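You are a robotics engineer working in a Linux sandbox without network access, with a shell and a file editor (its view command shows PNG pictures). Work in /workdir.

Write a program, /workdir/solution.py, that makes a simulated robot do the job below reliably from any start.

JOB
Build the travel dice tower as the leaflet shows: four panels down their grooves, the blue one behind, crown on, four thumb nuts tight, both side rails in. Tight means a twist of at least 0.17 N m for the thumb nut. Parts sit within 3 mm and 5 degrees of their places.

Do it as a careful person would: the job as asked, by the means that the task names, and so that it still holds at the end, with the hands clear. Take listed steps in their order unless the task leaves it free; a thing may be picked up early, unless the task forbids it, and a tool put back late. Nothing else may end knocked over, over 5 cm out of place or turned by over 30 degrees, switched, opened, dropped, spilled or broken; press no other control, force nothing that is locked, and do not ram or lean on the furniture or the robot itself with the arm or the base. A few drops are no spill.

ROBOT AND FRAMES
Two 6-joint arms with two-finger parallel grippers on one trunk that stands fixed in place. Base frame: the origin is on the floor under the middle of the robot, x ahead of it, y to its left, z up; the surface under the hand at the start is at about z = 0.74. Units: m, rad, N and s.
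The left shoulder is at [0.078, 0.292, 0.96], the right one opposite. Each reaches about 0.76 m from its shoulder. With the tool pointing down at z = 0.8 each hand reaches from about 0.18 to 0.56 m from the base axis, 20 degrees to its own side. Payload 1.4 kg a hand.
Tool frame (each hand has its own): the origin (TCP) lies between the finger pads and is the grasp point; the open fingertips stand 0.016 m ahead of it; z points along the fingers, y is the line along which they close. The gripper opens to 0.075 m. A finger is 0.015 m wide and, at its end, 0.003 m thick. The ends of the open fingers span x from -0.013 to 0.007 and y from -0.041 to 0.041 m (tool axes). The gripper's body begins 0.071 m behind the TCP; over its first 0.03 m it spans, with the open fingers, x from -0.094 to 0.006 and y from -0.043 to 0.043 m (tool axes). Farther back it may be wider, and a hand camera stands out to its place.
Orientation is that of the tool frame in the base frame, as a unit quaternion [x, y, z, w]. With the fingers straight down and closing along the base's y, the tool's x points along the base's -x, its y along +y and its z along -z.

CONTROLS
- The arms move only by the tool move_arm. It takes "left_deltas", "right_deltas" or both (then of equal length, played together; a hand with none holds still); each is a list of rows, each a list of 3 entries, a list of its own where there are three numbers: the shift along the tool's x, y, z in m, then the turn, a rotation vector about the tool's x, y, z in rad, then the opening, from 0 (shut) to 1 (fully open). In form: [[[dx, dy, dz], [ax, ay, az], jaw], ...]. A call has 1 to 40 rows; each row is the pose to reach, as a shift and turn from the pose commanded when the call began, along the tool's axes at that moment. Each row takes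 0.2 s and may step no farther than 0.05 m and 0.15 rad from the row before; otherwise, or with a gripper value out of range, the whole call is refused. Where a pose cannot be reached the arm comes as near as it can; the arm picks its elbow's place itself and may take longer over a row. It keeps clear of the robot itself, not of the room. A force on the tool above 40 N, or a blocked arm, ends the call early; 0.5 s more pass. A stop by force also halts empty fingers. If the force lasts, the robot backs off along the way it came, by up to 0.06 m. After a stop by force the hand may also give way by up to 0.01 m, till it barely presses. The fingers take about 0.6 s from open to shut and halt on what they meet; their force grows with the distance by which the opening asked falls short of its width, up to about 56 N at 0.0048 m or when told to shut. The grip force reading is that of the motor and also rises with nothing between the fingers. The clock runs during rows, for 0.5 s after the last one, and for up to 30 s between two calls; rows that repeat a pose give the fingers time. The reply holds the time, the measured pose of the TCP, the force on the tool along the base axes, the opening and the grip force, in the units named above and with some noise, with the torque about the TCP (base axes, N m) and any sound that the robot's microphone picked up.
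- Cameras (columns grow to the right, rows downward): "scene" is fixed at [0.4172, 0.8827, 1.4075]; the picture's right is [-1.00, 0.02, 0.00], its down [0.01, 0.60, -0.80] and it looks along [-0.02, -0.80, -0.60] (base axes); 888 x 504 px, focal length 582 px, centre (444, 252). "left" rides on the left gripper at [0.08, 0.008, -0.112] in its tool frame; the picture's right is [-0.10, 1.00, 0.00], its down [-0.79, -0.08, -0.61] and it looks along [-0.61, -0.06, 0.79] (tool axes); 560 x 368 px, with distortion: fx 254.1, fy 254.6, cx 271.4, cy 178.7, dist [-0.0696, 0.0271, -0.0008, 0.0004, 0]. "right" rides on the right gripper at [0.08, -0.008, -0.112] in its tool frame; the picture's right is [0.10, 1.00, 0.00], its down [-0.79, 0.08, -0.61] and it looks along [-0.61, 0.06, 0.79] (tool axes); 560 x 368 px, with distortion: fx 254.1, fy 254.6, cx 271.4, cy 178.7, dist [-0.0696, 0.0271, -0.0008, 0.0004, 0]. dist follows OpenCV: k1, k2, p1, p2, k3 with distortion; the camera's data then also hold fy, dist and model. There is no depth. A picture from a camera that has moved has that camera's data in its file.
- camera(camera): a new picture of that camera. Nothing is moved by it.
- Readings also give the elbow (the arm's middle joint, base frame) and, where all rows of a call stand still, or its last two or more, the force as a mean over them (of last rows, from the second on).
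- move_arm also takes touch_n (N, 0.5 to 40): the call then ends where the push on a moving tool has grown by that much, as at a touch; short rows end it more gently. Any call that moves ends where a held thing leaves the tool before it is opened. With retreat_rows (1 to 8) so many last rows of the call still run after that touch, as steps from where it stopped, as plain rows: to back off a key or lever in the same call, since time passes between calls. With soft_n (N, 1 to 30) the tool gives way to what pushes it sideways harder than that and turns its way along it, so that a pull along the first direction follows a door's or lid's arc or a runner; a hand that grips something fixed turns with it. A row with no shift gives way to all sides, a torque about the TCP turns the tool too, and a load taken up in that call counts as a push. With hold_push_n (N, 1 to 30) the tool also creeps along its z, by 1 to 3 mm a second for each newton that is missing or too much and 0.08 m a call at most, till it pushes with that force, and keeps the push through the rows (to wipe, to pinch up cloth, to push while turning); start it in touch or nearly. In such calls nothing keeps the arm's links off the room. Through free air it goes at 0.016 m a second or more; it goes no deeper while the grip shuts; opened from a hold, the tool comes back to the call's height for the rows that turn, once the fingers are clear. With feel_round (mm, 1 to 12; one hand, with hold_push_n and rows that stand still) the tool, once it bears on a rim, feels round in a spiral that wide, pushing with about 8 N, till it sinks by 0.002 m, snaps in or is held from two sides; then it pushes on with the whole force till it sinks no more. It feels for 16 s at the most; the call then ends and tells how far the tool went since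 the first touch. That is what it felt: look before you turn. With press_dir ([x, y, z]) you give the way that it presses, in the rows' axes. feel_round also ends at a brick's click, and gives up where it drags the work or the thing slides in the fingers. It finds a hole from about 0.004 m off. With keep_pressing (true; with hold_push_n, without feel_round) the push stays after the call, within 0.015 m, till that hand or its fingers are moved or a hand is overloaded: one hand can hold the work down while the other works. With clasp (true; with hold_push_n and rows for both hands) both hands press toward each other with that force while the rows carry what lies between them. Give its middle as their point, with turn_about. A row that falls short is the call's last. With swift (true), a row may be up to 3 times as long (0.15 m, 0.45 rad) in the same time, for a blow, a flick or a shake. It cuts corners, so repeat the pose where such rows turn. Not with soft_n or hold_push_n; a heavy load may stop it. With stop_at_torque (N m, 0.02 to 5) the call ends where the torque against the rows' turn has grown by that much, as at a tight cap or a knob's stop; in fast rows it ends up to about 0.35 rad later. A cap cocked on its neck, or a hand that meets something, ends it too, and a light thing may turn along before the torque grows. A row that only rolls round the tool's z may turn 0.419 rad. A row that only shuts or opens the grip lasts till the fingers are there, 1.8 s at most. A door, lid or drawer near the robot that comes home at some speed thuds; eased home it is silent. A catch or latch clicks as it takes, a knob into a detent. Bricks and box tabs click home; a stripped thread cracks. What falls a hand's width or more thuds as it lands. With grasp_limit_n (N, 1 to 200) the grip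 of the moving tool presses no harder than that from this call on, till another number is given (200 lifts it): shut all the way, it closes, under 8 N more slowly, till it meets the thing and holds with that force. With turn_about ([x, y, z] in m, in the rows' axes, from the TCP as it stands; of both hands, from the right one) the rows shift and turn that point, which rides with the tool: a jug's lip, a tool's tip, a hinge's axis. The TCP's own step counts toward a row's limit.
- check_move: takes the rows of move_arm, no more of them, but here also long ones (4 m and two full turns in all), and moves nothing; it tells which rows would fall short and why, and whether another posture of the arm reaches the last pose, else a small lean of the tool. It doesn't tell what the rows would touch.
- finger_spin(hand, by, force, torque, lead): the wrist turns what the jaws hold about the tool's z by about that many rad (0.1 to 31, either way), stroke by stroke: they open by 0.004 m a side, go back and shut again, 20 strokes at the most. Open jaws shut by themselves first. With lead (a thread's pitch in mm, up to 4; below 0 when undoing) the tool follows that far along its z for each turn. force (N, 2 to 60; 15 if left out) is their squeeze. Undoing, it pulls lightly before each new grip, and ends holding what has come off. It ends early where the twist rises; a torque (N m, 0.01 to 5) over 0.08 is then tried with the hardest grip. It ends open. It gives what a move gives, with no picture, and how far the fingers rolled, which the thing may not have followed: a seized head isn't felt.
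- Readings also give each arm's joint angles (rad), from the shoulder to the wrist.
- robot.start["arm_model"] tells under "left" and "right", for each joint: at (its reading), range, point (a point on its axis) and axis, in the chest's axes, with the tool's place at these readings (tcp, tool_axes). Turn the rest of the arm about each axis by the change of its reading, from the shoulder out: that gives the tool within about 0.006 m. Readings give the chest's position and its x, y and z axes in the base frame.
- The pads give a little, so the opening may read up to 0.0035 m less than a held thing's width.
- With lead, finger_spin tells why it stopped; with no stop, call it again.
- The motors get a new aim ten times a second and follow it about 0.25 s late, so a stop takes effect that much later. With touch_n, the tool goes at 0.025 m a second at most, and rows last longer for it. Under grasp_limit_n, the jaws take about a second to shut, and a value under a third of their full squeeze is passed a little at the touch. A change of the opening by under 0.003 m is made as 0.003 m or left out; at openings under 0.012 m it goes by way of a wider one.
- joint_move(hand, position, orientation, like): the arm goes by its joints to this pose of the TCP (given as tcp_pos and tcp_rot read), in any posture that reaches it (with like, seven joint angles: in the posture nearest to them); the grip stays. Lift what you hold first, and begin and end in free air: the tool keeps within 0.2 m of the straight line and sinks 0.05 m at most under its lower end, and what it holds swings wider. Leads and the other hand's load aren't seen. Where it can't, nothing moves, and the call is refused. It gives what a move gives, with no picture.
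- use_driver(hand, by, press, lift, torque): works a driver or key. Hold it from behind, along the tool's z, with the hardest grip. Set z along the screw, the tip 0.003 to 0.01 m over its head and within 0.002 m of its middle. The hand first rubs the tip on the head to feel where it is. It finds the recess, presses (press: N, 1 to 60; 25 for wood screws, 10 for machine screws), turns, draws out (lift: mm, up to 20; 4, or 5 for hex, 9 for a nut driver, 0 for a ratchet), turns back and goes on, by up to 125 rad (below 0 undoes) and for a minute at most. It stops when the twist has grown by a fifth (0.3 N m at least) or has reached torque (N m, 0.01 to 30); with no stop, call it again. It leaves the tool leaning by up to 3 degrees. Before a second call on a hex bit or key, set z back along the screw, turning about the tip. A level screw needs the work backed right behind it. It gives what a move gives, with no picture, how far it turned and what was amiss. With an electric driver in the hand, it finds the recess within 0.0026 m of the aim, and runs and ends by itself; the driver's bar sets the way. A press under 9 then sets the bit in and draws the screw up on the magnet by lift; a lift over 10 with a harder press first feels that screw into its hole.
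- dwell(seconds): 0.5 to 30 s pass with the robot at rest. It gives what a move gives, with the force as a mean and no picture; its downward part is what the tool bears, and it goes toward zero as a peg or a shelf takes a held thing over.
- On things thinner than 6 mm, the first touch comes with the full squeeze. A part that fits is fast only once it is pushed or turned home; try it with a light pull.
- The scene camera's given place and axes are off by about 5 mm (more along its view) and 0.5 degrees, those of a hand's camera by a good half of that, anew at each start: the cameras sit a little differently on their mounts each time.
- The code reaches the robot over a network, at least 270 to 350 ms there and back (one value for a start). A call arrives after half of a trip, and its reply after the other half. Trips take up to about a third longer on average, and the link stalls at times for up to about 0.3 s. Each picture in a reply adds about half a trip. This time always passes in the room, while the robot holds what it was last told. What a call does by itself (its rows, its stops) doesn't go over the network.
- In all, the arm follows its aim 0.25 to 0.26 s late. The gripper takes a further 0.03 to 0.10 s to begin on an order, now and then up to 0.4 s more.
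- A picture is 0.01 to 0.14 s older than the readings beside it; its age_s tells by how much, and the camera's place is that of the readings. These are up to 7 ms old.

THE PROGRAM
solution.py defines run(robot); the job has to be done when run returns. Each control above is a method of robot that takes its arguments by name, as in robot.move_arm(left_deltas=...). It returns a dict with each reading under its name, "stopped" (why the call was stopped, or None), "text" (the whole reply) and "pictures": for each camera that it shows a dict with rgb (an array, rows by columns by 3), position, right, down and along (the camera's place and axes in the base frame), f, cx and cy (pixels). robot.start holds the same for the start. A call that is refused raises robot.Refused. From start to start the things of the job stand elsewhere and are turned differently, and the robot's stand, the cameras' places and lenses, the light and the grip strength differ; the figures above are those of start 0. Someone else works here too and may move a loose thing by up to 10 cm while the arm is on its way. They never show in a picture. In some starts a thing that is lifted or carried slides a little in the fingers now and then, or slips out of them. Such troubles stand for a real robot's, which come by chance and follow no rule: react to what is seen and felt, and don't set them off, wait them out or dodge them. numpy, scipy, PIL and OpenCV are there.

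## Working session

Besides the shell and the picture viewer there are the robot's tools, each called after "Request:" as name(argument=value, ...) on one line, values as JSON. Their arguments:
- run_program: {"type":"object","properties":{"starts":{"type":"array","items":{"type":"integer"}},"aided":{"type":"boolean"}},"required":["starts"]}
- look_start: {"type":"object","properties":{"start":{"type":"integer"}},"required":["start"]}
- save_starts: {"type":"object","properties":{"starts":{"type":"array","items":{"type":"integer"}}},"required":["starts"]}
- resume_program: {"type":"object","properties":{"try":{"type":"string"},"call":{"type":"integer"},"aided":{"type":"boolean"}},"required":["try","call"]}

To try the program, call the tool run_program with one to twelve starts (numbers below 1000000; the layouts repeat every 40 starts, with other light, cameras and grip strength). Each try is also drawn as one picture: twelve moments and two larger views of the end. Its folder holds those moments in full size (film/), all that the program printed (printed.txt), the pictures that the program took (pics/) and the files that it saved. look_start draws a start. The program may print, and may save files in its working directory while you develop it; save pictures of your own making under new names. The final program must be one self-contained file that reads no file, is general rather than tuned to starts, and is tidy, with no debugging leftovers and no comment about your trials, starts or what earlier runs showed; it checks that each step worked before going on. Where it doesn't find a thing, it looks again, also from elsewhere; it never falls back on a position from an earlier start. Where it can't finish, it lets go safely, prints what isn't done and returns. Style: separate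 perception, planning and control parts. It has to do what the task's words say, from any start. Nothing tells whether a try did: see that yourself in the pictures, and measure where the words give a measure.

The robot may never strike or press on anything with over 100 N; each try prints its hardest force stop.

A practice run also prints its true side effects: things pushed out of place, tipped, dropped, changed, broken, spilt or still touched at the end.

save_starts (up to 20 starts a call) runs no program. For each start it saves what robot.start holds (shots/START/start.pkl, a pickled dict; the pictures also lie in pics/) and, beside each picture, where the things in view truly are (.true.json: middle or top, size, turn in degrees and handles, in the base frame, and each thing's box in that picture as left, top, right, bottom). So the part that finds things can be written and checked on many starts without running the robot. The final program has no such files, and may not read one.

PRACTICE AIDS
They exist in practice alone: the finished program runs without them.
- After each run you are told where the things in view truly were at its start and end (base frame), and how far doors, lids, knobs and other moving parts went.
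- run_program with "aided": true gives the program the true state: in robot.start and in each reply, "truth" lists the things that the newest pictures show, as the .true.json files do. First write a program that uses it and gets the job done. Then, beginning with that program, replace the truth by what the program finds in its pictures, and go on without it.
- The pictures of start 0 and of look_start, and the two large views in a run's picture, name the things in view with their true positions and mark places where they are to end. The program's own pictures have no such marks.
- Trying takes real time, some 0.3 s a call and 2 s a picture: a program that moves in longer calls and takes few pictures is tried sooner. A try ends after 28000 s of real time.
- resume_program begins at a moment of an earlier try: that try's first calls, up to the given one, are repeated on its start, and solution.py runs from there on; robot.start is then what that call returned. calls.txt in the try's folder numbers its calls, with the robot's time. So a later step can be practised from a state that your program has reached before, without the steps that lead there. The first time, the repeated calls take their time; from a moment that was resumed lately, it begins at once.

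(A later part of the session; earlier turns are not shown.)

View /workdir/v/m.png

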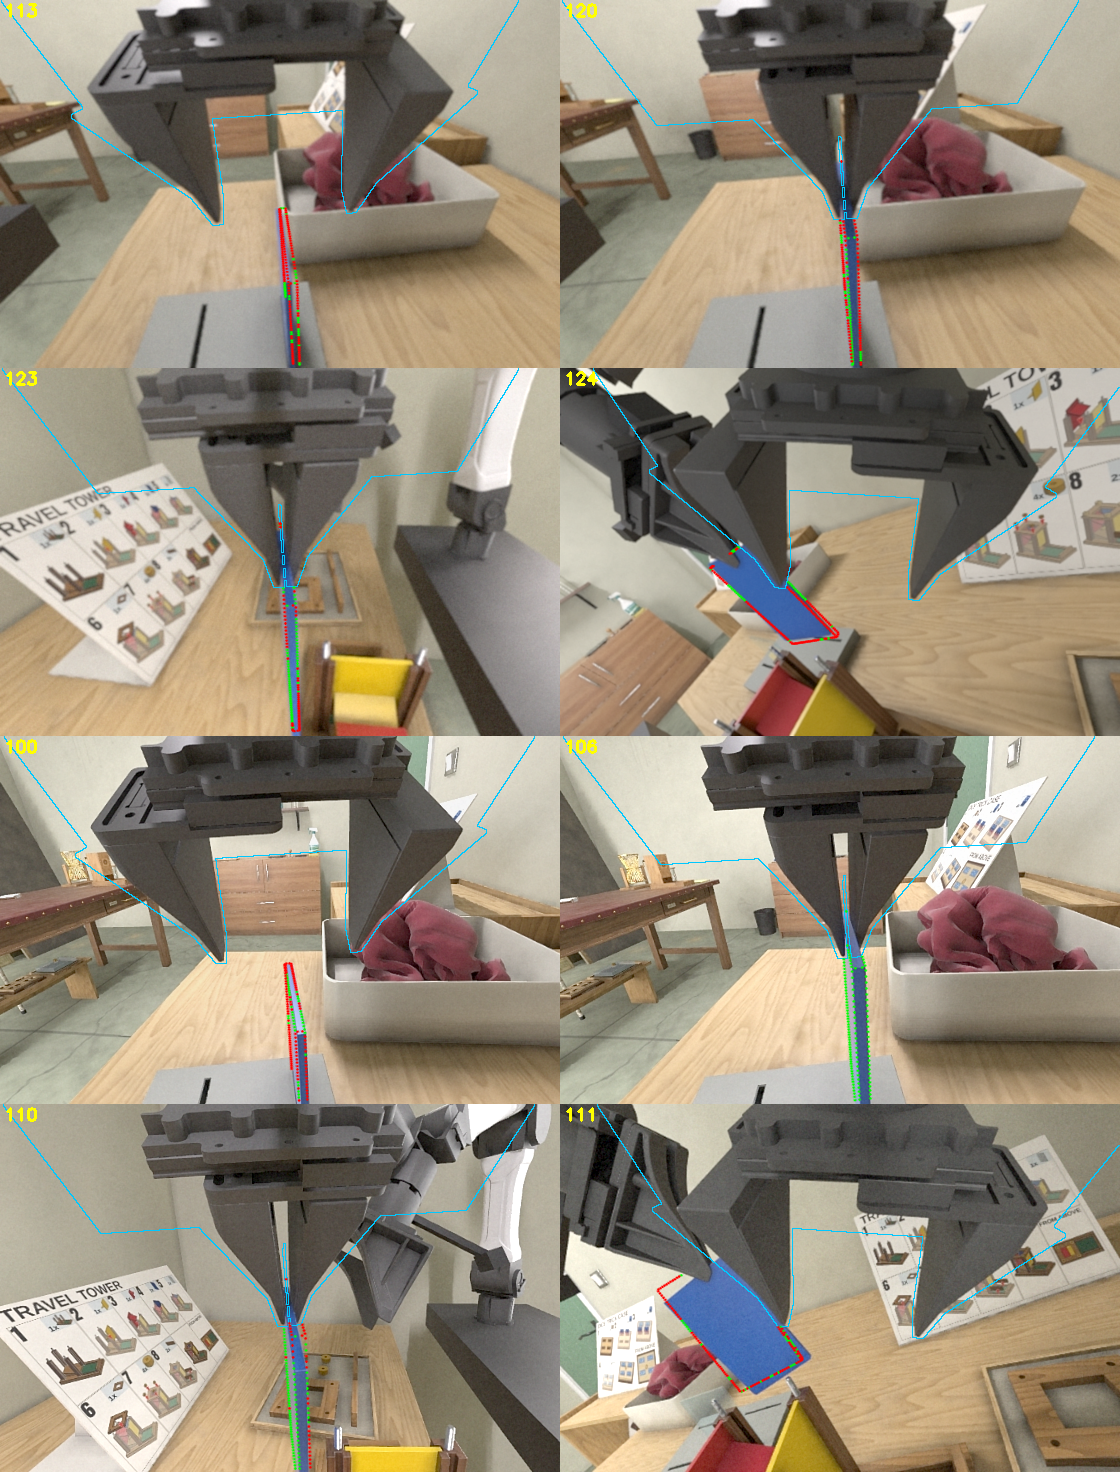

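```bash
cd /workdir && wc -l src/*.py && ls runs | tail -20
```

```text
   128 src/10_geometry.py
   112 src/20_arm.py
   236 src/30_shapes.py
   225 src/40_vision.py
   364 src/50_world.py
   431 src/60_planning.py
   141 src/70_control.py
   624 src/80_job.py
  2261 total
023_start42
023_start43
023_start57
023_start65
024_start44
024_start73
024_start75
024_start82
025_start115
025_start51
025_start66
025_start79
026_start45
026_start47
026_start49
026_start55
026_start59
026_start68
026_start70
026_start71
```

```bash
cd /workdir && cat src/80_job.py
```

```text
# ======================================================================
# The job
# ======================================================================

JOLT = sd6(0.8, 0, 0, 0.4)
NUDGED = (sd6(3, 0.1, 0.05, 1.5),)
SHOVED = NUDGED + (sd6(12, 0.1, 0.05, 6),)
SLID = (sd_in_pads(3, 3), sd_in_pads(8, 9))
LIGHT_GRIP = 18
TWIST_AIMS = (0.34, 0.32, 0.3, 0.28)  # N m as read, friction included; less if the fingers keep slipping


class Builder:
    """The steps of the job and the skills that they share."""

    def __init__(self, robot):
        self.world = World(robot.start)
        self.arms = Arms(robot, self.world)
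        self.start_pictures = robot.start['pictures']

    # -- looking

    def look(self, hand, *names, wider=NUDGED):
        """Takes a picture and corrects the poses of these things; tells for each whether it was seen."""
        world = self.world
        view, seen = world.view(hand, self.arms.picture(hand)), []
        for name in names:
            by_crown = name == 'frame' and world.things['crown'].parent == 'frame' and world.recognise(view, 'crown', wider)
            slid = SLID if world.root(name) == hand or name not in NUTS else ()
            seen.append(world.recognise(view, name, slid if world.root(name) else () if by_crown else wider) or by_crown or False)
        return seen

    def face(self, hand, groups, distances, unlike=(), **wishes):
        """Takes a hand to where its camera sees these groups of points."""
        for attempt in range(2):
            for q in choose_view(self.world, hand, groups, distances, unlike, **wishes):
                if np.array_equal(q, self.world.q[hand]) or self.arms.travel(hand, q, jaw=OPENING):
                    return self.world.camera(hand)[0][:3, 3]
            if attempt or self.holding(OTHER[hand]):
                raise Trouble(f'the {hand} hand finds no place to look from')
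            self.arms.park(OTHER[hand])

    def holding(self, hand):
        return next((name for name in self.world.known() if self.world.things[name].parent == hand), None)

    def eye_at(self, point):
        """The free hand that is nearer to a point."""
        return max(SIDE, key=lambda hand: (not self.holding(hand), SIDE[hand] * point[1]))

    def eye_for(self, name):
        world = self.world
        return self.eye_at((world.pose(name) if name in world.known() else world.things[name].last_seen)[:3, 3])

    def inspect(self, hand, name, also=(), before=(), unlike=(), wider=NUDGED, tries=3):
        """Looks at a thing from one place after another, until it is seen."""
        eyes, size = list(unlike), self.world.things[name].shape.radius
        for _ in range(tries):
            eyes.append(self.face(hand, [marks_of(self.world, name)], (0.17 + 0.6 * size, 0.22 + size), eyes))
            if self.look(hand, *before, name, *also, wider=wider)[len(before)]:
                return True
        return False

    def find(self, hand, name, centre, reach):
        """Searches the table round a point for the frame, the stand or the tray."""
        world, eyes, thing = self.world, [], self.world.things[name]
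        near_yaw, shape = None if thing.last_seen is None else yaw_of(thing.last_seen), None
        if name == 'stand':
            shape = stand_shape([panel for panel in world.on('stand') if panel != 'clear'])
        elif name == 'frame':
            shape = frame_shape(b for part in world.on('frame') if part != 'clear'
                                for b in world.things[part].shape.placed(world.things[part].T))
        for attempt in range(7):
            spot = np.array(centre) + world.rng.uniform(-0.08, 0.08, 2) * (attempt > 0)
            eyes.append(self.face(hand, [disc(spot, 0.15, TABLE + 0.03)], (0.33, 0.45), eyes[-2:]))
            view = world.view(hand, self.arms.picture(hand))
            for seen in world.scan(view, name, centre, reach, shape, near_yaw=near_yaw if attempt < 4 else None)[:1]:
                if seen.merit() > 0.52:
                    world.adopt(hand, name, seen)
                    if self.inspect(hand, name, unlike=eyes[-1:], wider=SHOVED, tries=2):
                        return
                    world.forget(name, remember=False)
        raise Trouble(f'the {name} was not found')

    # -- the first look round

    def learn_cameras(self):
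        for hand in SIDE:
            picture = self.start_pictures[hand]
            for attempt in range(4):
                if self.world.learn_mount(hand, picture):
                    break
                self.arms.slide(hand, shift(0, 0.03 * SIDE[hand], 0) @ self.world.pose(hand) @ turn('z', 0.2))
                picture = self.arms.picture(hand)
            self.world.view(hand, picture)

    def survey(self):
        world = self.world
        if 'tray' not in world.known():
            self.find('right', 'tray', (0.44, -0.28), 0.2)
        if 'stand' not in world.known():
            self.find('left', 'stand', (0.41, 0.3), 0.2)
        self.arms.park('right')
        middle = (world.pose('stand')[:2, 3] + world.pose('tray')[:2, 3]) / 2
        if 'frame' not in world.known():
            self.find('left', 'frame', middle, 0.2)
        world.charted = True
        self.arms.park('left')
        if not self.inspect('right', 'frame', also=['tray', 'stand'], wider=SHOVED):
            world.forget('frame')
            raise Trouble('the frame is not where it was seen')
        self.find_fittings()
        self.arms.park('right')
        front = min(apply(world.pose(name), world.things[name].shape.corners)[:, 0].min() for name in ('stand', 'tray'))
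        strip = lattice(front - span(0, 0.13, 5), middle[1] + span(-0.1, 0.1, 5), [TABLE + MM])
        eyes = []
        while len(eyes) < 3 and (not eyes or world.table_edge > max(front - 0.07, 0.22)):
            eyes.append(self.face('left', [strip], (0.26, 0.34), eyes))
            self.look('left', 'frame', 'stand', 'tray')
            world.find_table_edge(world.latest['left'], front, middle[1])

    def find_fittings(self):
        """Searches the tray, and round where they were last, for the missing crown, nuts and rails."""
        world, eyes = self.world, []
        leads = {kind: [] for kind in (('crown',), NUTS, RAILS)}
        spots, unseen = places_to_search(world)
        near = np.linalg.norm(spots[:, None] - spots, axis=2) < 0.11
        for _ in range(18):
            if set(FITTINGS) <= set(world.known()):
                return
            unseen[world.solid(FITTINGS).distance(spots - (0, 0, 12 * MM)) < 0] = 0
            best = (near @ unseen + 0.01 * world.rng.random(len(spots))).argmax()
            hand, wanted = self.eye_at(spots[best]), near[best] & (unseen >= np.median(unseen[near[best]]))
            eyes.append(self.face(hand, [spots[wanted]], (0.22, 0.32), eyes[-2:]))
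            self.look(hand, 'tray', 'frame')
            for kind, poses in leads.items():
                world.spot_fittings(world.latest[hand], kind, spots[best], 0.16, poses)
            unseen[world.in_sight(hand, spots) & (np.linalg.norm(spots - spots[best], axis=1) < 0.16)] *= 0.45
            unseen[wanted] *= 0.8
        raise Trouble('not found: ' + ', '.join(name for name in FITTINGS if name not in world.known()))

    # -- taking and letting go

    def stand_off(self, hand, T):
        """Joint readings a little back from a tool pose."""
        poses = np.array([shift(0, 0, up) @ T @ shift(0, 0, -back) for up, back in
                          [(0.012, 0.045), (0.005, 0.04), (0.03, 0.02), (0.042, 0.0), (0.0, 0.03)]])
        q, slack = self.world.joints_for(hand, within_reach(hand, poses, self.world.joints_for))
        return q[np.minimum(slack, SPARE_REACH / 2).argmax()]

    def reach_for(self, hand, name, grip):
        """Looks at a thing from just above and goes down round it with open fingers."""
        world, arms, kind = self.world, self.arms, kind_of(name)
        planned, holder = world.pose(name), world.things[name].parent
        arms.go(hand, self.stand_off(hand, planned @ grip), jaw=OPENING)
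        seen = self.look(hand, *([holder] if holder else ['tray'] * (name in FITTINGS)), name)
        if not (seen[-1] or holder and seen[0]) or apart(planned, world.pose(name))[0] > 0.012:
            raise Trouble(f'the {name} is not where it was')
        T = world.pose(name) @ grip
        arms.slide(hand, T @ shift(0, 0, -0.03), jaw=WIDTH[kind] + MARGIN[kind])
        arms.sync(hand)
        arms.slide(hand, T @ shift(0, 0, -0.01), step=7 * MM)
        arms.settle(hand, T, within=1.2 * MM)

    def feels(self, hand, name):
        """Whether the fingers stand as far apart as this thing is wide."""
        return -3.5 * MM < self.world.opening[hand] - WIDTH[kind_of(name)] < 2.5 * MM

    def take(self, hand, name, grip):
        world = self.world
        self.reach_for(hand, name, grip)
        self.arms.grip(hand, 0)
        print('gripped', name, world.opening[hand], untwist(inv(grip) @ world.relative(hand, name)))
        if not self.feels(hand, name):
            self.let_go(hand)
            raise Trouble(f'the fingers missed the {name}')
        world.things[name].taken_from = world.things[name].parent, world.things[name].T
        world.put(name, hand, self.between_pads(world.relative(name, hand), grip), sd_in_pads(1.5, 1.2))

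    @staticmethod
    def between_pads(held, grip):
        """A thing's pose in the tool, squared up and centred as the pads make it."""
        off = untwist(held @ grip)
        return twist(off * [1, 0, 1, 0, 1, 0]) @ inv(grip)

    def let_go(self, hand):
        """Opens the fingers a little and draws the hand back."""
        world, arms = self.world, self.arms
        arms.grip(hand, min(world.opening[hand] + RELEASE, OPENING))
        arms.slide(hand, world.chain(hand, self.stand_off(hand, arms.target(hand)))[6])

    # -- the frame

    def place_frame(self):
        """Carries the empty frame to where both hands reach it."""
        world = self.world
        goal = choose_frame_place(world)
        for _ in range(8):
            distance, angle = apart(world.pose('frame'), goal)
            if distance < 7 * MM and angle < 0.06:
                return
            way = frame_way(world, goal)
            hand, grip, count = choose_frame_grip(world, way)
            if hand is None:
                raise Trouble('the frame is out of reach')
            self.arms.park(OTHER[hand])
            self.take(hand, 'frame', grip)
            self.carry_frame(hand, way[:count])
            if not self.inspect(hand, 'frame', also=['stand', 'tray'], wider=SHOVED):
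                raise Trouble('the frame is not where it was put')
        raise Trouble('the frame does not get to its place')

    def carry_frame(self, hand, way):
        world, arms = self.world, self.arms
        grip, unloaded = inv(world.things['frame'].T), arms.lag[hand]
        raised = shift(0, 0, 9 * MM) @ arms.target(hand)
        for _ in range(4):
            arms.slide(hand, raised, step=4 * MM)
            arms.sync(hand)
            print('lift', untwist(inv(raised) @ world.pose(hand)), untwist(arms.lag[hand]), arms.reply[hand + '_force'])
        arms.follow(hand, shift(0, 0, 9 * MM) @ way @ grip)
        print('carried', untwist(inv(way[-1]) @ world.pose('frame')))
        arms.sync(hand)
        arms.slide(hand, shift(0, 0, 5 * MM) @ way[-1] @ grip, step=3 * MM)
        arms.lag[hand] = unloaded
        arms.slide(hand, way[-1] @ grip, step=3 * MM)
        print('down', untwist(inv(way[-1]) @ world.pose('frame')))
        self.leave_frame(hand)
        self.let_go(hand)

    def leave_frame(self, hand):
        """Lowers the frame onto the table, unless it stands there already."""
        world, T = self.world, self.world.pose('frame')
        standing = flat(T[0, 3], T[1, 3], TABLE, yaw_of(T))
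        if T[2, 3] > TABLE + 3 * MM and self.feels(hand, 'frame'):
            self.arms.slide(hand, standing @ inv(world.things['frame'].T), step=3 * MM)
        world.put('frame', None, standing, sd6(3, 0.2, 0.05, 1.5))

    # -- parts on their way to the frame

    def fetch(self, hand, name, seat):
        """Takes and lifts a part, unless the hand has it already, and tells its way into its seat."""
        world, arms = self.world, self.arms
        frame = world.pose('frame')[None]
        if self.holding(hand) != name:
            plan = rate_plans(world, hand, name, seat, frame)[1][0]
            if plan is None:
                raise Trouble(f'the {name} is out of reach')
            self.take(hand, name, plan[0])
            arms.slide(hand, shift(0, 0, 0.035) @ arms.target(hand), step=6 * MM)
            arms.sync(hand)
            self.look(hand, name)
        return rate_plans(world, hand, name, seat, frame, inv(world.relative(name, hand)))[1][0][1]

    def tool_for(self, hand, name, T):
        """The tool's pose that gives a held part this pose in the frame."""
        return self.world.pose('frame') @ T @ inv(self.world.relative(name, hand))

    def watch(self, hand, way):
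        """Measures a held part against the frame with both cameras; tells how much doubt (m) is left."""
        world, name = self.world, way.name
        seen = np.array([self.look(eye, 'frame', name) for eye in (hand, OTHER[hand])], bool)
        doubt = max(world.doubt(name, 'frame', (s * way.half * MM, 0, 0)) for s in (-1, 1))
        print('watch', way.values(world.relative(name, 'frame')), 'doubt %.2f' % (1000 * doubt))
        return doubt if seen.any(0).all() else math.inf

    def present(self, hand, way):
        """Brings a held part near its seat, and the other hand to where it sees both."""
        world, name, eyes = self.world, way.name, []
        q = world.joints_for(hand, np.array([self.tool_for(hand, name, T) for T in way.passes()]))[0]
        self.arms.go(hand, q[1])
        mouth = apply(world.pose('frame') @ way.seat, (0, 0, way.depth * MM))
        for bearable in (1.05, 1.2, 1.6):
            groups = [marks_of(world, 'frame', mouth), marks_of(world, name, mouth)]
            near, steep = ((0.11, 0.19), 0.0) if name in NUTS else ((0.17, 0.25), 0.3)
            eyes.append(self.face(OTHER[hand], groups, near, eyes, partner=q, steep=steep))
            if self.watch(hand, way) < bearable * MM:
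                return self.arms.sync(hand)
        raise Trouble(f'the {name} cannot be seen well enough over the frame')

    def steer(self, hand, way, *rows):
        """Takes a held part through rows of Entry values; tells where it has got to."""
        self.arms.follow(hand, [self.tool_for(hand, way.name, way.pose(*row)) for row in rows])
        at = way.values(self.world.relative(way.name, 'frame'))
        print('steer', np.array(rows[-1]), '->', at, self.arms.reply[hand + '_force'])
        return at

    def poise(self, hand, way, values, within=1.2 * MM):
        self.arms.settle(hand, self.tool_for(hand, way.name, way.pose(*values)), way.half * MM * 2, within, 5 * MM)

    def deliver(self, hand, name, seat, insert, holder='frame'):
< truncated lines 293-335 >
    def over_seat(self, name):
        """How far (mm) a part is above its seat."""
        return (self.world.relative(name, 'frame') - SEAT[name])[2, 3] / MM

    def check_seated(self, name):
        """Sees that a part is in its seat, and presses it home if it stands high."""
        if self.stands_high(name):
            self.press_home(name)
            if self.stands_high(name):
                raise Trouble(f'the {name} does not go home')
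        if name in PANELS:
            self.note_home(name, self.world.things[name].T, 0.4)

    def note_home(self, name, T, doubt):
        """Takes a part that had the pose T in the frame to have sunk into its seat."""
        self.world.put(name, 'frame', shift(0, 0, (SEAT[name] - T)[2, 3]) @ T, sd6(0.5, doubt, 0.3, 0.3))

    def press_home(self, name):
        """Takes hold of a part that has stuck and works it down."""
        world = self.world
        hand = choose_hand(world, name, SEAT[name])[0]
        plan = rate_plans(world, hand, name, SEAT[name], world.pose('frame')[None])[1][0]
        if plan is None:
            raise Trouble(f'the {name} is out of reach')
        self.take(hand, name, plan[0])
        T = world.things[name].taken_from[1]
        self.arms.follow(hand, [self.tool_for(hand, name, shift(0, 0, (SEAT[name][2, 3] - T[2, 3] - 8 * MM) * k / 16) @ T
                                              @ turn('y', 0.02 * math.sin(k * math.pi / 2))) for k in range(1, 17)])
        self.note_home(name, T, 1.2)
        self.let_go(hand)

    def lower_home(self, hand, way, reach):
        """Lets a part that has entered down into its seat, as far as the fingers have room."""
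        lifts = np.arange(0, 30, 2)
        tools = shift(0, 0, lifts * MM) @ way.seat @ inv(self.world.relative(way.name, hand))
        short = lifts[np.argmax(finger_room(self.world, way.name, tools) > 2.5 * MM)]
        goal, height = (short or -5) - way.depth, way.values(self.world.relative(way.name, 'frame'))[2]
        while height > short + 3 - way.depth:
            low = max(goal, height - 55)
            before, height = height, self.steer(hand, way, *[(reach, 0, h) for h in np.arange(low, height, 5)[::-1]])[2]
            if height > before - 2:
                return height < (25 if way.name in PANELS else 5) - way.depth
        return True

    # -- the skills for each kind of part

    def insert_panel(self, hand, way):
        """One corner of the foot is swept along a post till it slips into the groove; then the other sinks in."""
        self.arms.slide(hand, self.tool_for(hand, way.name, way.pose(*OVER_GROOVE)), step=5 * MM)
        self.arms.sync(hand)
        self.watch(hand, way)
        self.poise(hand, way, (31, -2, -4, 0.1, 0.16))
        at = self.steer(hand, way, *np.linspace((31, -2, -4, 0.1, 0.16), (38.5, -2, -4, 0.1, 0.16), 5))
        inside, last = min(at[0] + 2.4, 38.5), (38.5, -2, -4, 0.1, 0.16)
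        for sweep in (5, -6, 8, -9):
            far, pressed = (41, sweep, -4, 0.1, 0.16), (43.5, 0, -4, 0.1, 0.08)
            at, last = self.steer(hand, way, *np.linspace(last, far, 9), *np.linspace(far, pressed, 7)), pressed
            if at[0] > inside:
                break
        self.steer(hand, way, *np.linspace(pressed, (43.5, 0, -4, 0.1, 0), 4),
                   *[(43.5 - k / 5, 0, -4 - k / 3, 0.1 - k / 150, 0.025 * math.sin(k * math.pi / 3)) for k in range(1, 13)],
                   *np.linspace((41, 0, -8, 0.02, 0), (40, 0, -16, 0, 0), 4))
        for swing in (0.04, 0.07, None):
            at = way.values(self.world.relative(way.name, 'frame'))
            if at[2] + 79 * at[3] < -8:
                return self.lower_home(hand, way, PANEL_HALF)
            if swing:
                self.steer(hand, way, *[(42, 0, -12 - k / 4, 0, swing * math.sin(k * math.pi / 4)) for k in range(1, 17)])
        return False

    def insert_crown(self, hand, way):
        """The crown circles a little as it sinks onto the studs' points."""
        self.poise(hand, way, (0, 0, 4))
        self.watch(hand, way)
        self.poise(hand, way, (0, 0, 3), 0.8 * MM)
        for radius in (1.5, 3, 4.5):
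            t = np.arange(1, 19)
            wide = radius * np.minimum(1, np.minimum(t, 18 - t) / 4)
            at = self.steer(hand, way, *np.column_stack([wide * np.cos(t), wide * np.sin(t), 2 - 0.55 * t, 0 * t, 0.008 * wide * np.sin(0.6 * t)]))
            if at[2] < -4.5:
                return self.lower_home(hand, way, 0)
        return False

    def insert_rail(self, hand, way):
        """One end of the rail goes into the slot and along to its end; then the other sinks in."""
        self.arms.slide(hand, self.tool_for(hand, way.name, way.pose(46, 0, 7, 0.06)), step=5 * MM)
        self.arms.sync(hand)
        self.watch(hand, way)
        self.poise(hand, way, (46, 0, 3, 0.06))
        for swing in (1.5, 3, 4.5):
            self.steer(hand, way, *[(46, swing * math.sin(k * math.pi / 3), 2 - 0.65 * k, 0.06) for k in range(1, 13)])
            at = self.steer(hand, way, *[(min(46 + k, 51), 0, -6 - k / 4, max(0.06 - 0.007 * k, -0.01), 0.012 * swing * math.sin(k * math.pi / 3))
                                         for k in range(1, 13)], (48, 0, -10), (48, 0, -10))
            if max(at[2], at[2] + 96 * at[3]) < -3:
                return True
        return False

    def set_down(self, hand, way):
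        self.poise(hand, way, (0, 0, 3 - way.depth))
        return self.steer(hand, way, *[(0, 0, h - way.depth) for h in (1, -1, -3, -3)])[2] < 2 - way.depth

    def insert_nut(self, hand, way):
        """The nut is set on the stud's point, turned and pulled lightly, at spot after spot till it holds."""
        self.poise(hand, way, (0, 0, 5))
        for radius, count in [(0, 1), (0, 1), (1.8, 5), (3.4, 9)]:
            self.watch(hand, way)
            for angle in np.arange(count) * 4 * math.pi / count:
                x, y = radius * math.cos(angle), radius * math.sin(angle)
                self.poise(hand, way, (x, y, 3.5), 0.8 * MM)
                self.steer(hand, way, *[(x, y, height) for height in (2.5, 1.5, 0.5, -0.5, -1.5, -3)],
                           *[(x + 1.5 * math.cos(t), y + 1.5 * math.sin(t), -4) for t in range(7)])
                pressed = self.steer(hand, way, *[(x, y, -5, 0, yaw) for yaw in span(0, FIRST_TURN, 10)])[2]
                if self.steer(hand, way, *[(x, y, height, 0, FIRST_TURN) for height in (0, 6, 6)])[2] < pressed + 2.5:
                    self.steer(hand, way, *[(x, y, -3, 0, FIRST_TURN)] * 2)
                    return True
        return False

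    def screw_down(self, name):
        """Turns a nut down its thread, stroke by stroke with a light grip, and then tight."""
        world, arms = self.world, self.arms
        hand, G = choose_stroke(world, name)
        if hand is None:
            raise Trouble(f'the {name} is out of reach')
        arms.park(OTHER[hand])
        self.reach_for(hand, name, G[0])
        arms.lag[hand], wide, height, down = np.eye(4), WIDTH['nut'] + MARGIN['nut'], NUT_TRAVEL, False
        aims = itertools.chain(TWIST_AIMS, itertools.repeat(TWIST_AIMS[-1]))
        for _ in range(int(12 + 10 * NUT_TRAVEL / (STROKE_STEP * len(G)))):
            nut = world.pose(name)
            here = np.argmin([apart(world.pose(hand), T)[1] for T in nut @ G])
            back = nut @ G[np.r_[here:0:-3, 0, 0, 0]]
            arms.follow(hand, back, [wide] * (len(back) - 1) + [0], swift=True, grasp_limit_n=HARDEST_GRIP if down else LIGHT_GRIP)
            if not self.feels(hand, name):
                raise Trouble(f'the fingers missed the {name}')
            if down:
                resists = self.tighten(hand, nut, G[0], next(aims))
            else:
                arms.follow(hand, nut @ G[np.r_[2:len(G):2, -1]], swift=True, stop_at_torque=0.1)
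                resists = bool(arms.reply['stopped'])
            arms.grip(hand, wide)
            world.loosen(name, sd6(0, 0.6, 0, 0))
            world.loosen('frame', JOLT / 3)
            if not any(self.look(hand, 'frame', name)):
                raise Trouble('the frame is not where it was')
            before, height = height, self.over_seat(name)
            print('stroke', height, down, resists)
            if down and resists and height < 1.5:
                return self.let_go(hand)
            down = not down and (resists and height < 1.5 or max(before, height) < 0.2)
        raise Trouble(f'the {name} does not get tight')

    def tighten(self, hand, nut, grip, aim):
        """Turns by small steps till the twist is there, and presses the tower down so that it doesn't turn along."""
        arms, pressed, twists = self.arms, shift(0, 0, -12 * MM) @ nut, [0.0]
        arms.follow(hand, through([nut @ grip, pressed @ grip], 4 * MM, 1))
        for angle in np.arange(0.05, 0.85, 0.05):
            arms.follow(hand, [pressed @ turn('z', -angle) @ grip] * 2)
            twists.append(arms.reply[hand + '_ft_torque'][2])
            if np.mean(twists[-2:]) > aim:
                break
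        arms.follow(hand, through([pressed @ turn('z', -angle) @ grip, nut @ turn('z', 0.05 - angle) @ grip], 4 * MM, 1))
        print('twists', twists)
        return np.mean(twists[-2:]) > aim

    # -- when something has gone wrong

    def free_hand(self, hand):
        """Notes a part that has left the fingers; lets go of what isn't carried, and lifts the hand."""
        world, name = self.world, self.holding(hand)
        if name == 'frame':
            self.leave_frame(hand)
        elif name and self.feels(hand, name):
            return
        elif name:
            world.forget(name)
        if world.opening[hand] < OPENING - 5 * MM:
            self.let_go(hand)
        self.arms.rise(hand)

    def relocate(self, name):
        """Looks at the frame, the stand or the tray, and searches for it if it has gone; tells how far it moved."""
        world, hand = self.world, self.eye_for(name)
        if name in world.known():
            before = world.pose(name)
            if self.inspect(hand, name, wider=SHOVED, tries=2):
                return apart(before, world.pose(name))[0]
            world.forget(name)
        self.find(hand, name, world.things[name].last_seen[:2, 3], 0.14)
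        return apart(world.things[name].last_seen, world.pose(name))[0]

    def seek(self, name):
        """Looks for a part that has gone: in its seat and where it was taken from, then round about."""
        world, thing = self.world, self.world.things[name]
        world.forget(name)
        for holder, T in [('frame', SEAT[name] @ shift(0, 0, 3 * MM)), thing.taken_from] if thing.taken_from else []:
            world.put(name, holder, T, sd6(1, 3, 0.5, 1))
            if self.inspect(self.eye_for(name), name, before=[holder or 'tray'], wider=(), tries=2):
                return
            world.forget(name, remember=False)
        if name in PANELS:
            raise Trouble(f'the {name} is neither in the stand nor in its grooves')
        self.find_fittings()

    def put_back(self, hand):
        """Sets a held part down where it was taken from."""
        world, arms, name = self.world, self.arms, self.holding(hand)
        holder, T = world.things[name].taken_from
        clear = 22 * MM if holder == 'stand' else 3 * MM

        def tool(up, across=0.0):
            return shift(0, 0, up) @ world.pose(holder) @ T @ shift(0, across) @ inv(world.relative(name, hand))
        arms.go(hand, world.joints_for(hand, tool(0.035))[0])
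        self.look(hand, holder or 'tray', name)
        arms.settle(hand, tool(clear))
        arms.follow(hand, [tool(up, 0.1 * up * math.sin(k)) for k, up in enumerate(np.arange(clear, -3 * MM, -MM))])
        world.put(name, holder, T, sd6(1.5, 0.5, 0.5, 1))
        self.let_go(hand)

    def survey_again(self, subject):
        """Finds the frame anew, and the stand or the tray that a step takes its part from."""
        world, thing = self.world, self.world.things.get(subject)
        self.relocate('frame')
        for name in ('stand', 'tray'):
            needed = subject == 'frame' or thing and thing.parent not in ('frame', *SIDE) and (subject in PANELS) == (name == 'stand')
            if (needed or name not in world.known()) and self.relocate(name) > 5 * MM and name == 'tray':
                for fitting in set(FITTINGS) & set(world.on(None)):
                    world.forget(fitting)

    def recover(self, subject, afresh):
        """Frees the hands and finds again what a step needs; with `afresh`, a held part is put back first."""
        world = self.world
        for hand in SIDE:
            self.free_hand(hand)
        if world.table_edge is None:
            return
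        try:
            world.charted = False
            self.survey_again(subject)
        finally:
            world.charted = True
        if world.root(subject) in SIDE:
            if afresh:
                self.put_back(world.root(subject))
        elif subject in SEAT:
            if subject not in world.known() or not self.inspect(self.eye_for(subject), subject, tries=2):
                self.seek(subject)
        self.find_fittings()

    # -- the leaflet

    def steps(self):
        """Each step's title, the thing that it handles, and its action."""
        def each(verb, action, names):
            return [(f'{verb} the {name}', name, functools.partial(action, name)) for name in names]
        return [('learn the cameras', None, self.learn_cameras), ('find the kit', None, self.survey),
                ('set the frame', 'frame', self.place_frame), *each('fit', self.fit_part, PANELS + ('crown',) + NUTS),
                *each('tighten', self.screw_down, NUTS), *each('fit', self.fit_part, RAILS)]

    def clear_hands(self):
        """Puts back what the hands still hold and takes them away from the work."""
        for hand in SIDE:
            self.free_hand(hand)
            if self.holding(hand):
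                self.put_back(hand)
        for hand in SIDE:
            self.arms.park(hand)

    def insist(self, title, subject, action):
        """Tries a step several times, each time a little differently; tells whether it worked."""
        for attempt in range(7):
            self.world.whim = 0.005 * attempt
            try:
                if attempt:
                    self.recover(subject, afresh=attempt in (3, 5))
                action()
                return True
            except (Trouble, np.linalg.LinAlgError) as trouble:
                print(f'{title}: {trouble}', loud=True)
        return False


def run(robot):
    builder = Builder(robot)
    left_over = list(itertools.dropwhile(lambda step: builder.insist(*step), builder.steps()))
    titles = [title for title, _, _ in left_over]
    if not builder.insist('clear the hands', None, builder.clear_hands):
        titles.append('clear the hands')
    print('Not done: ' + ', '.join(titles) if titles else 'The dice tower is built.', loud=True)
```

```bash
cd /workdir && sed -n 290,338p src/80_job.py
```

```text
        self.arms.settle(hand, self.tool_for(hand, way.name, way.pose(*values)), way.half * MM * 2, within, 5 * MM)

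    def deliver(self, hand, name, seat, insert, holder='frame'):
        """Puts a part in a seat by the given skill, which tells whether it went in."""
        world, way, done = self.world, self.fetch(hand, name, seat), False
        self.present(hand, way)
        try:
            done = insert(hand, way)
        finally:
            world.loosen('frame', JOLT)
            if not done and self.feels(hand, name):
                self.withdraw(hand, way)
        if not done:
            raise Trouble(f'the {name} did not go in')
        T = way.seat @ shift(0, 0, NUT_TRAVEL * MM * (insert == self.insert_nut))
        drop = max((world.relative(name, 'frame') - T)[2, 3] / MM, 0)
        world.put(name, holder, world.relative('frame', holder) @ T, sd6(0.5, 1.2 + 0.5 * drop, 0.3, 0.3))
        self.let_go(hand)

    def fit_part(self, name):
        """Takes a part to its seat with the hand that reaches best; a nut may change hands on the crown."""
        world, seat = self.world, SEAT[name]
        if world.things[name].parent != 'frame':
            hand = world.root(name)
            if not hand:
                hand, rating = choose_hand(world, name, seat)
                if name in NUTS and rating < 0.02 and world.things[name].parent != 'crown':
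                    self.deliver(choose_hand(world, name, NUT_REST)[0], name, NUT_REST, self.set_down, 'crown')
                    hand = choose_hand(world, name, seat)[0]
            self.deliver(hand, name, seat, getattr(self, 'insert_' + kind_of(name)))
        self.check_seated(name)

    def withdraw(self, hand, way):
        height = way.values(self.world.relative(way.name, 'frame'))[2]
        self.arms.slide(hand, shift(0, 0, (12 - min(height, 0)) * MM) @ self.world.pose(hand), step=5 * MM)
        self.arms.sync(hand)

    def stands_high(self, name):
        """Looks at a part that has been let go, and tells whether it has stuck on its way down."""
        world = self.world
        seen = [self.look(eye, 'frame', name, wider=())[1] for eye in SIDE]
        if not any(seen) or world.doubt(name, 'frame', (0, 0, 0)) > 2 * MM:
            if not self.inspect(self.eye_for(name), name, before=['frame'], wider=()) and not any(seen):
                raise Trouble(f'the {name} is not seen in its place')
        print('seated', untwist(inv(SEAT[name]) @ world.relative(name, 'frame')), world.doubt(name, 'frame', (0, 0, 0)))
        return name not in NUTS and self.over_seat(name) > (4 if name in PANELS else 2)

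    def over_seat(self, name):
        """How far (mm) a part is above its seat."""
```

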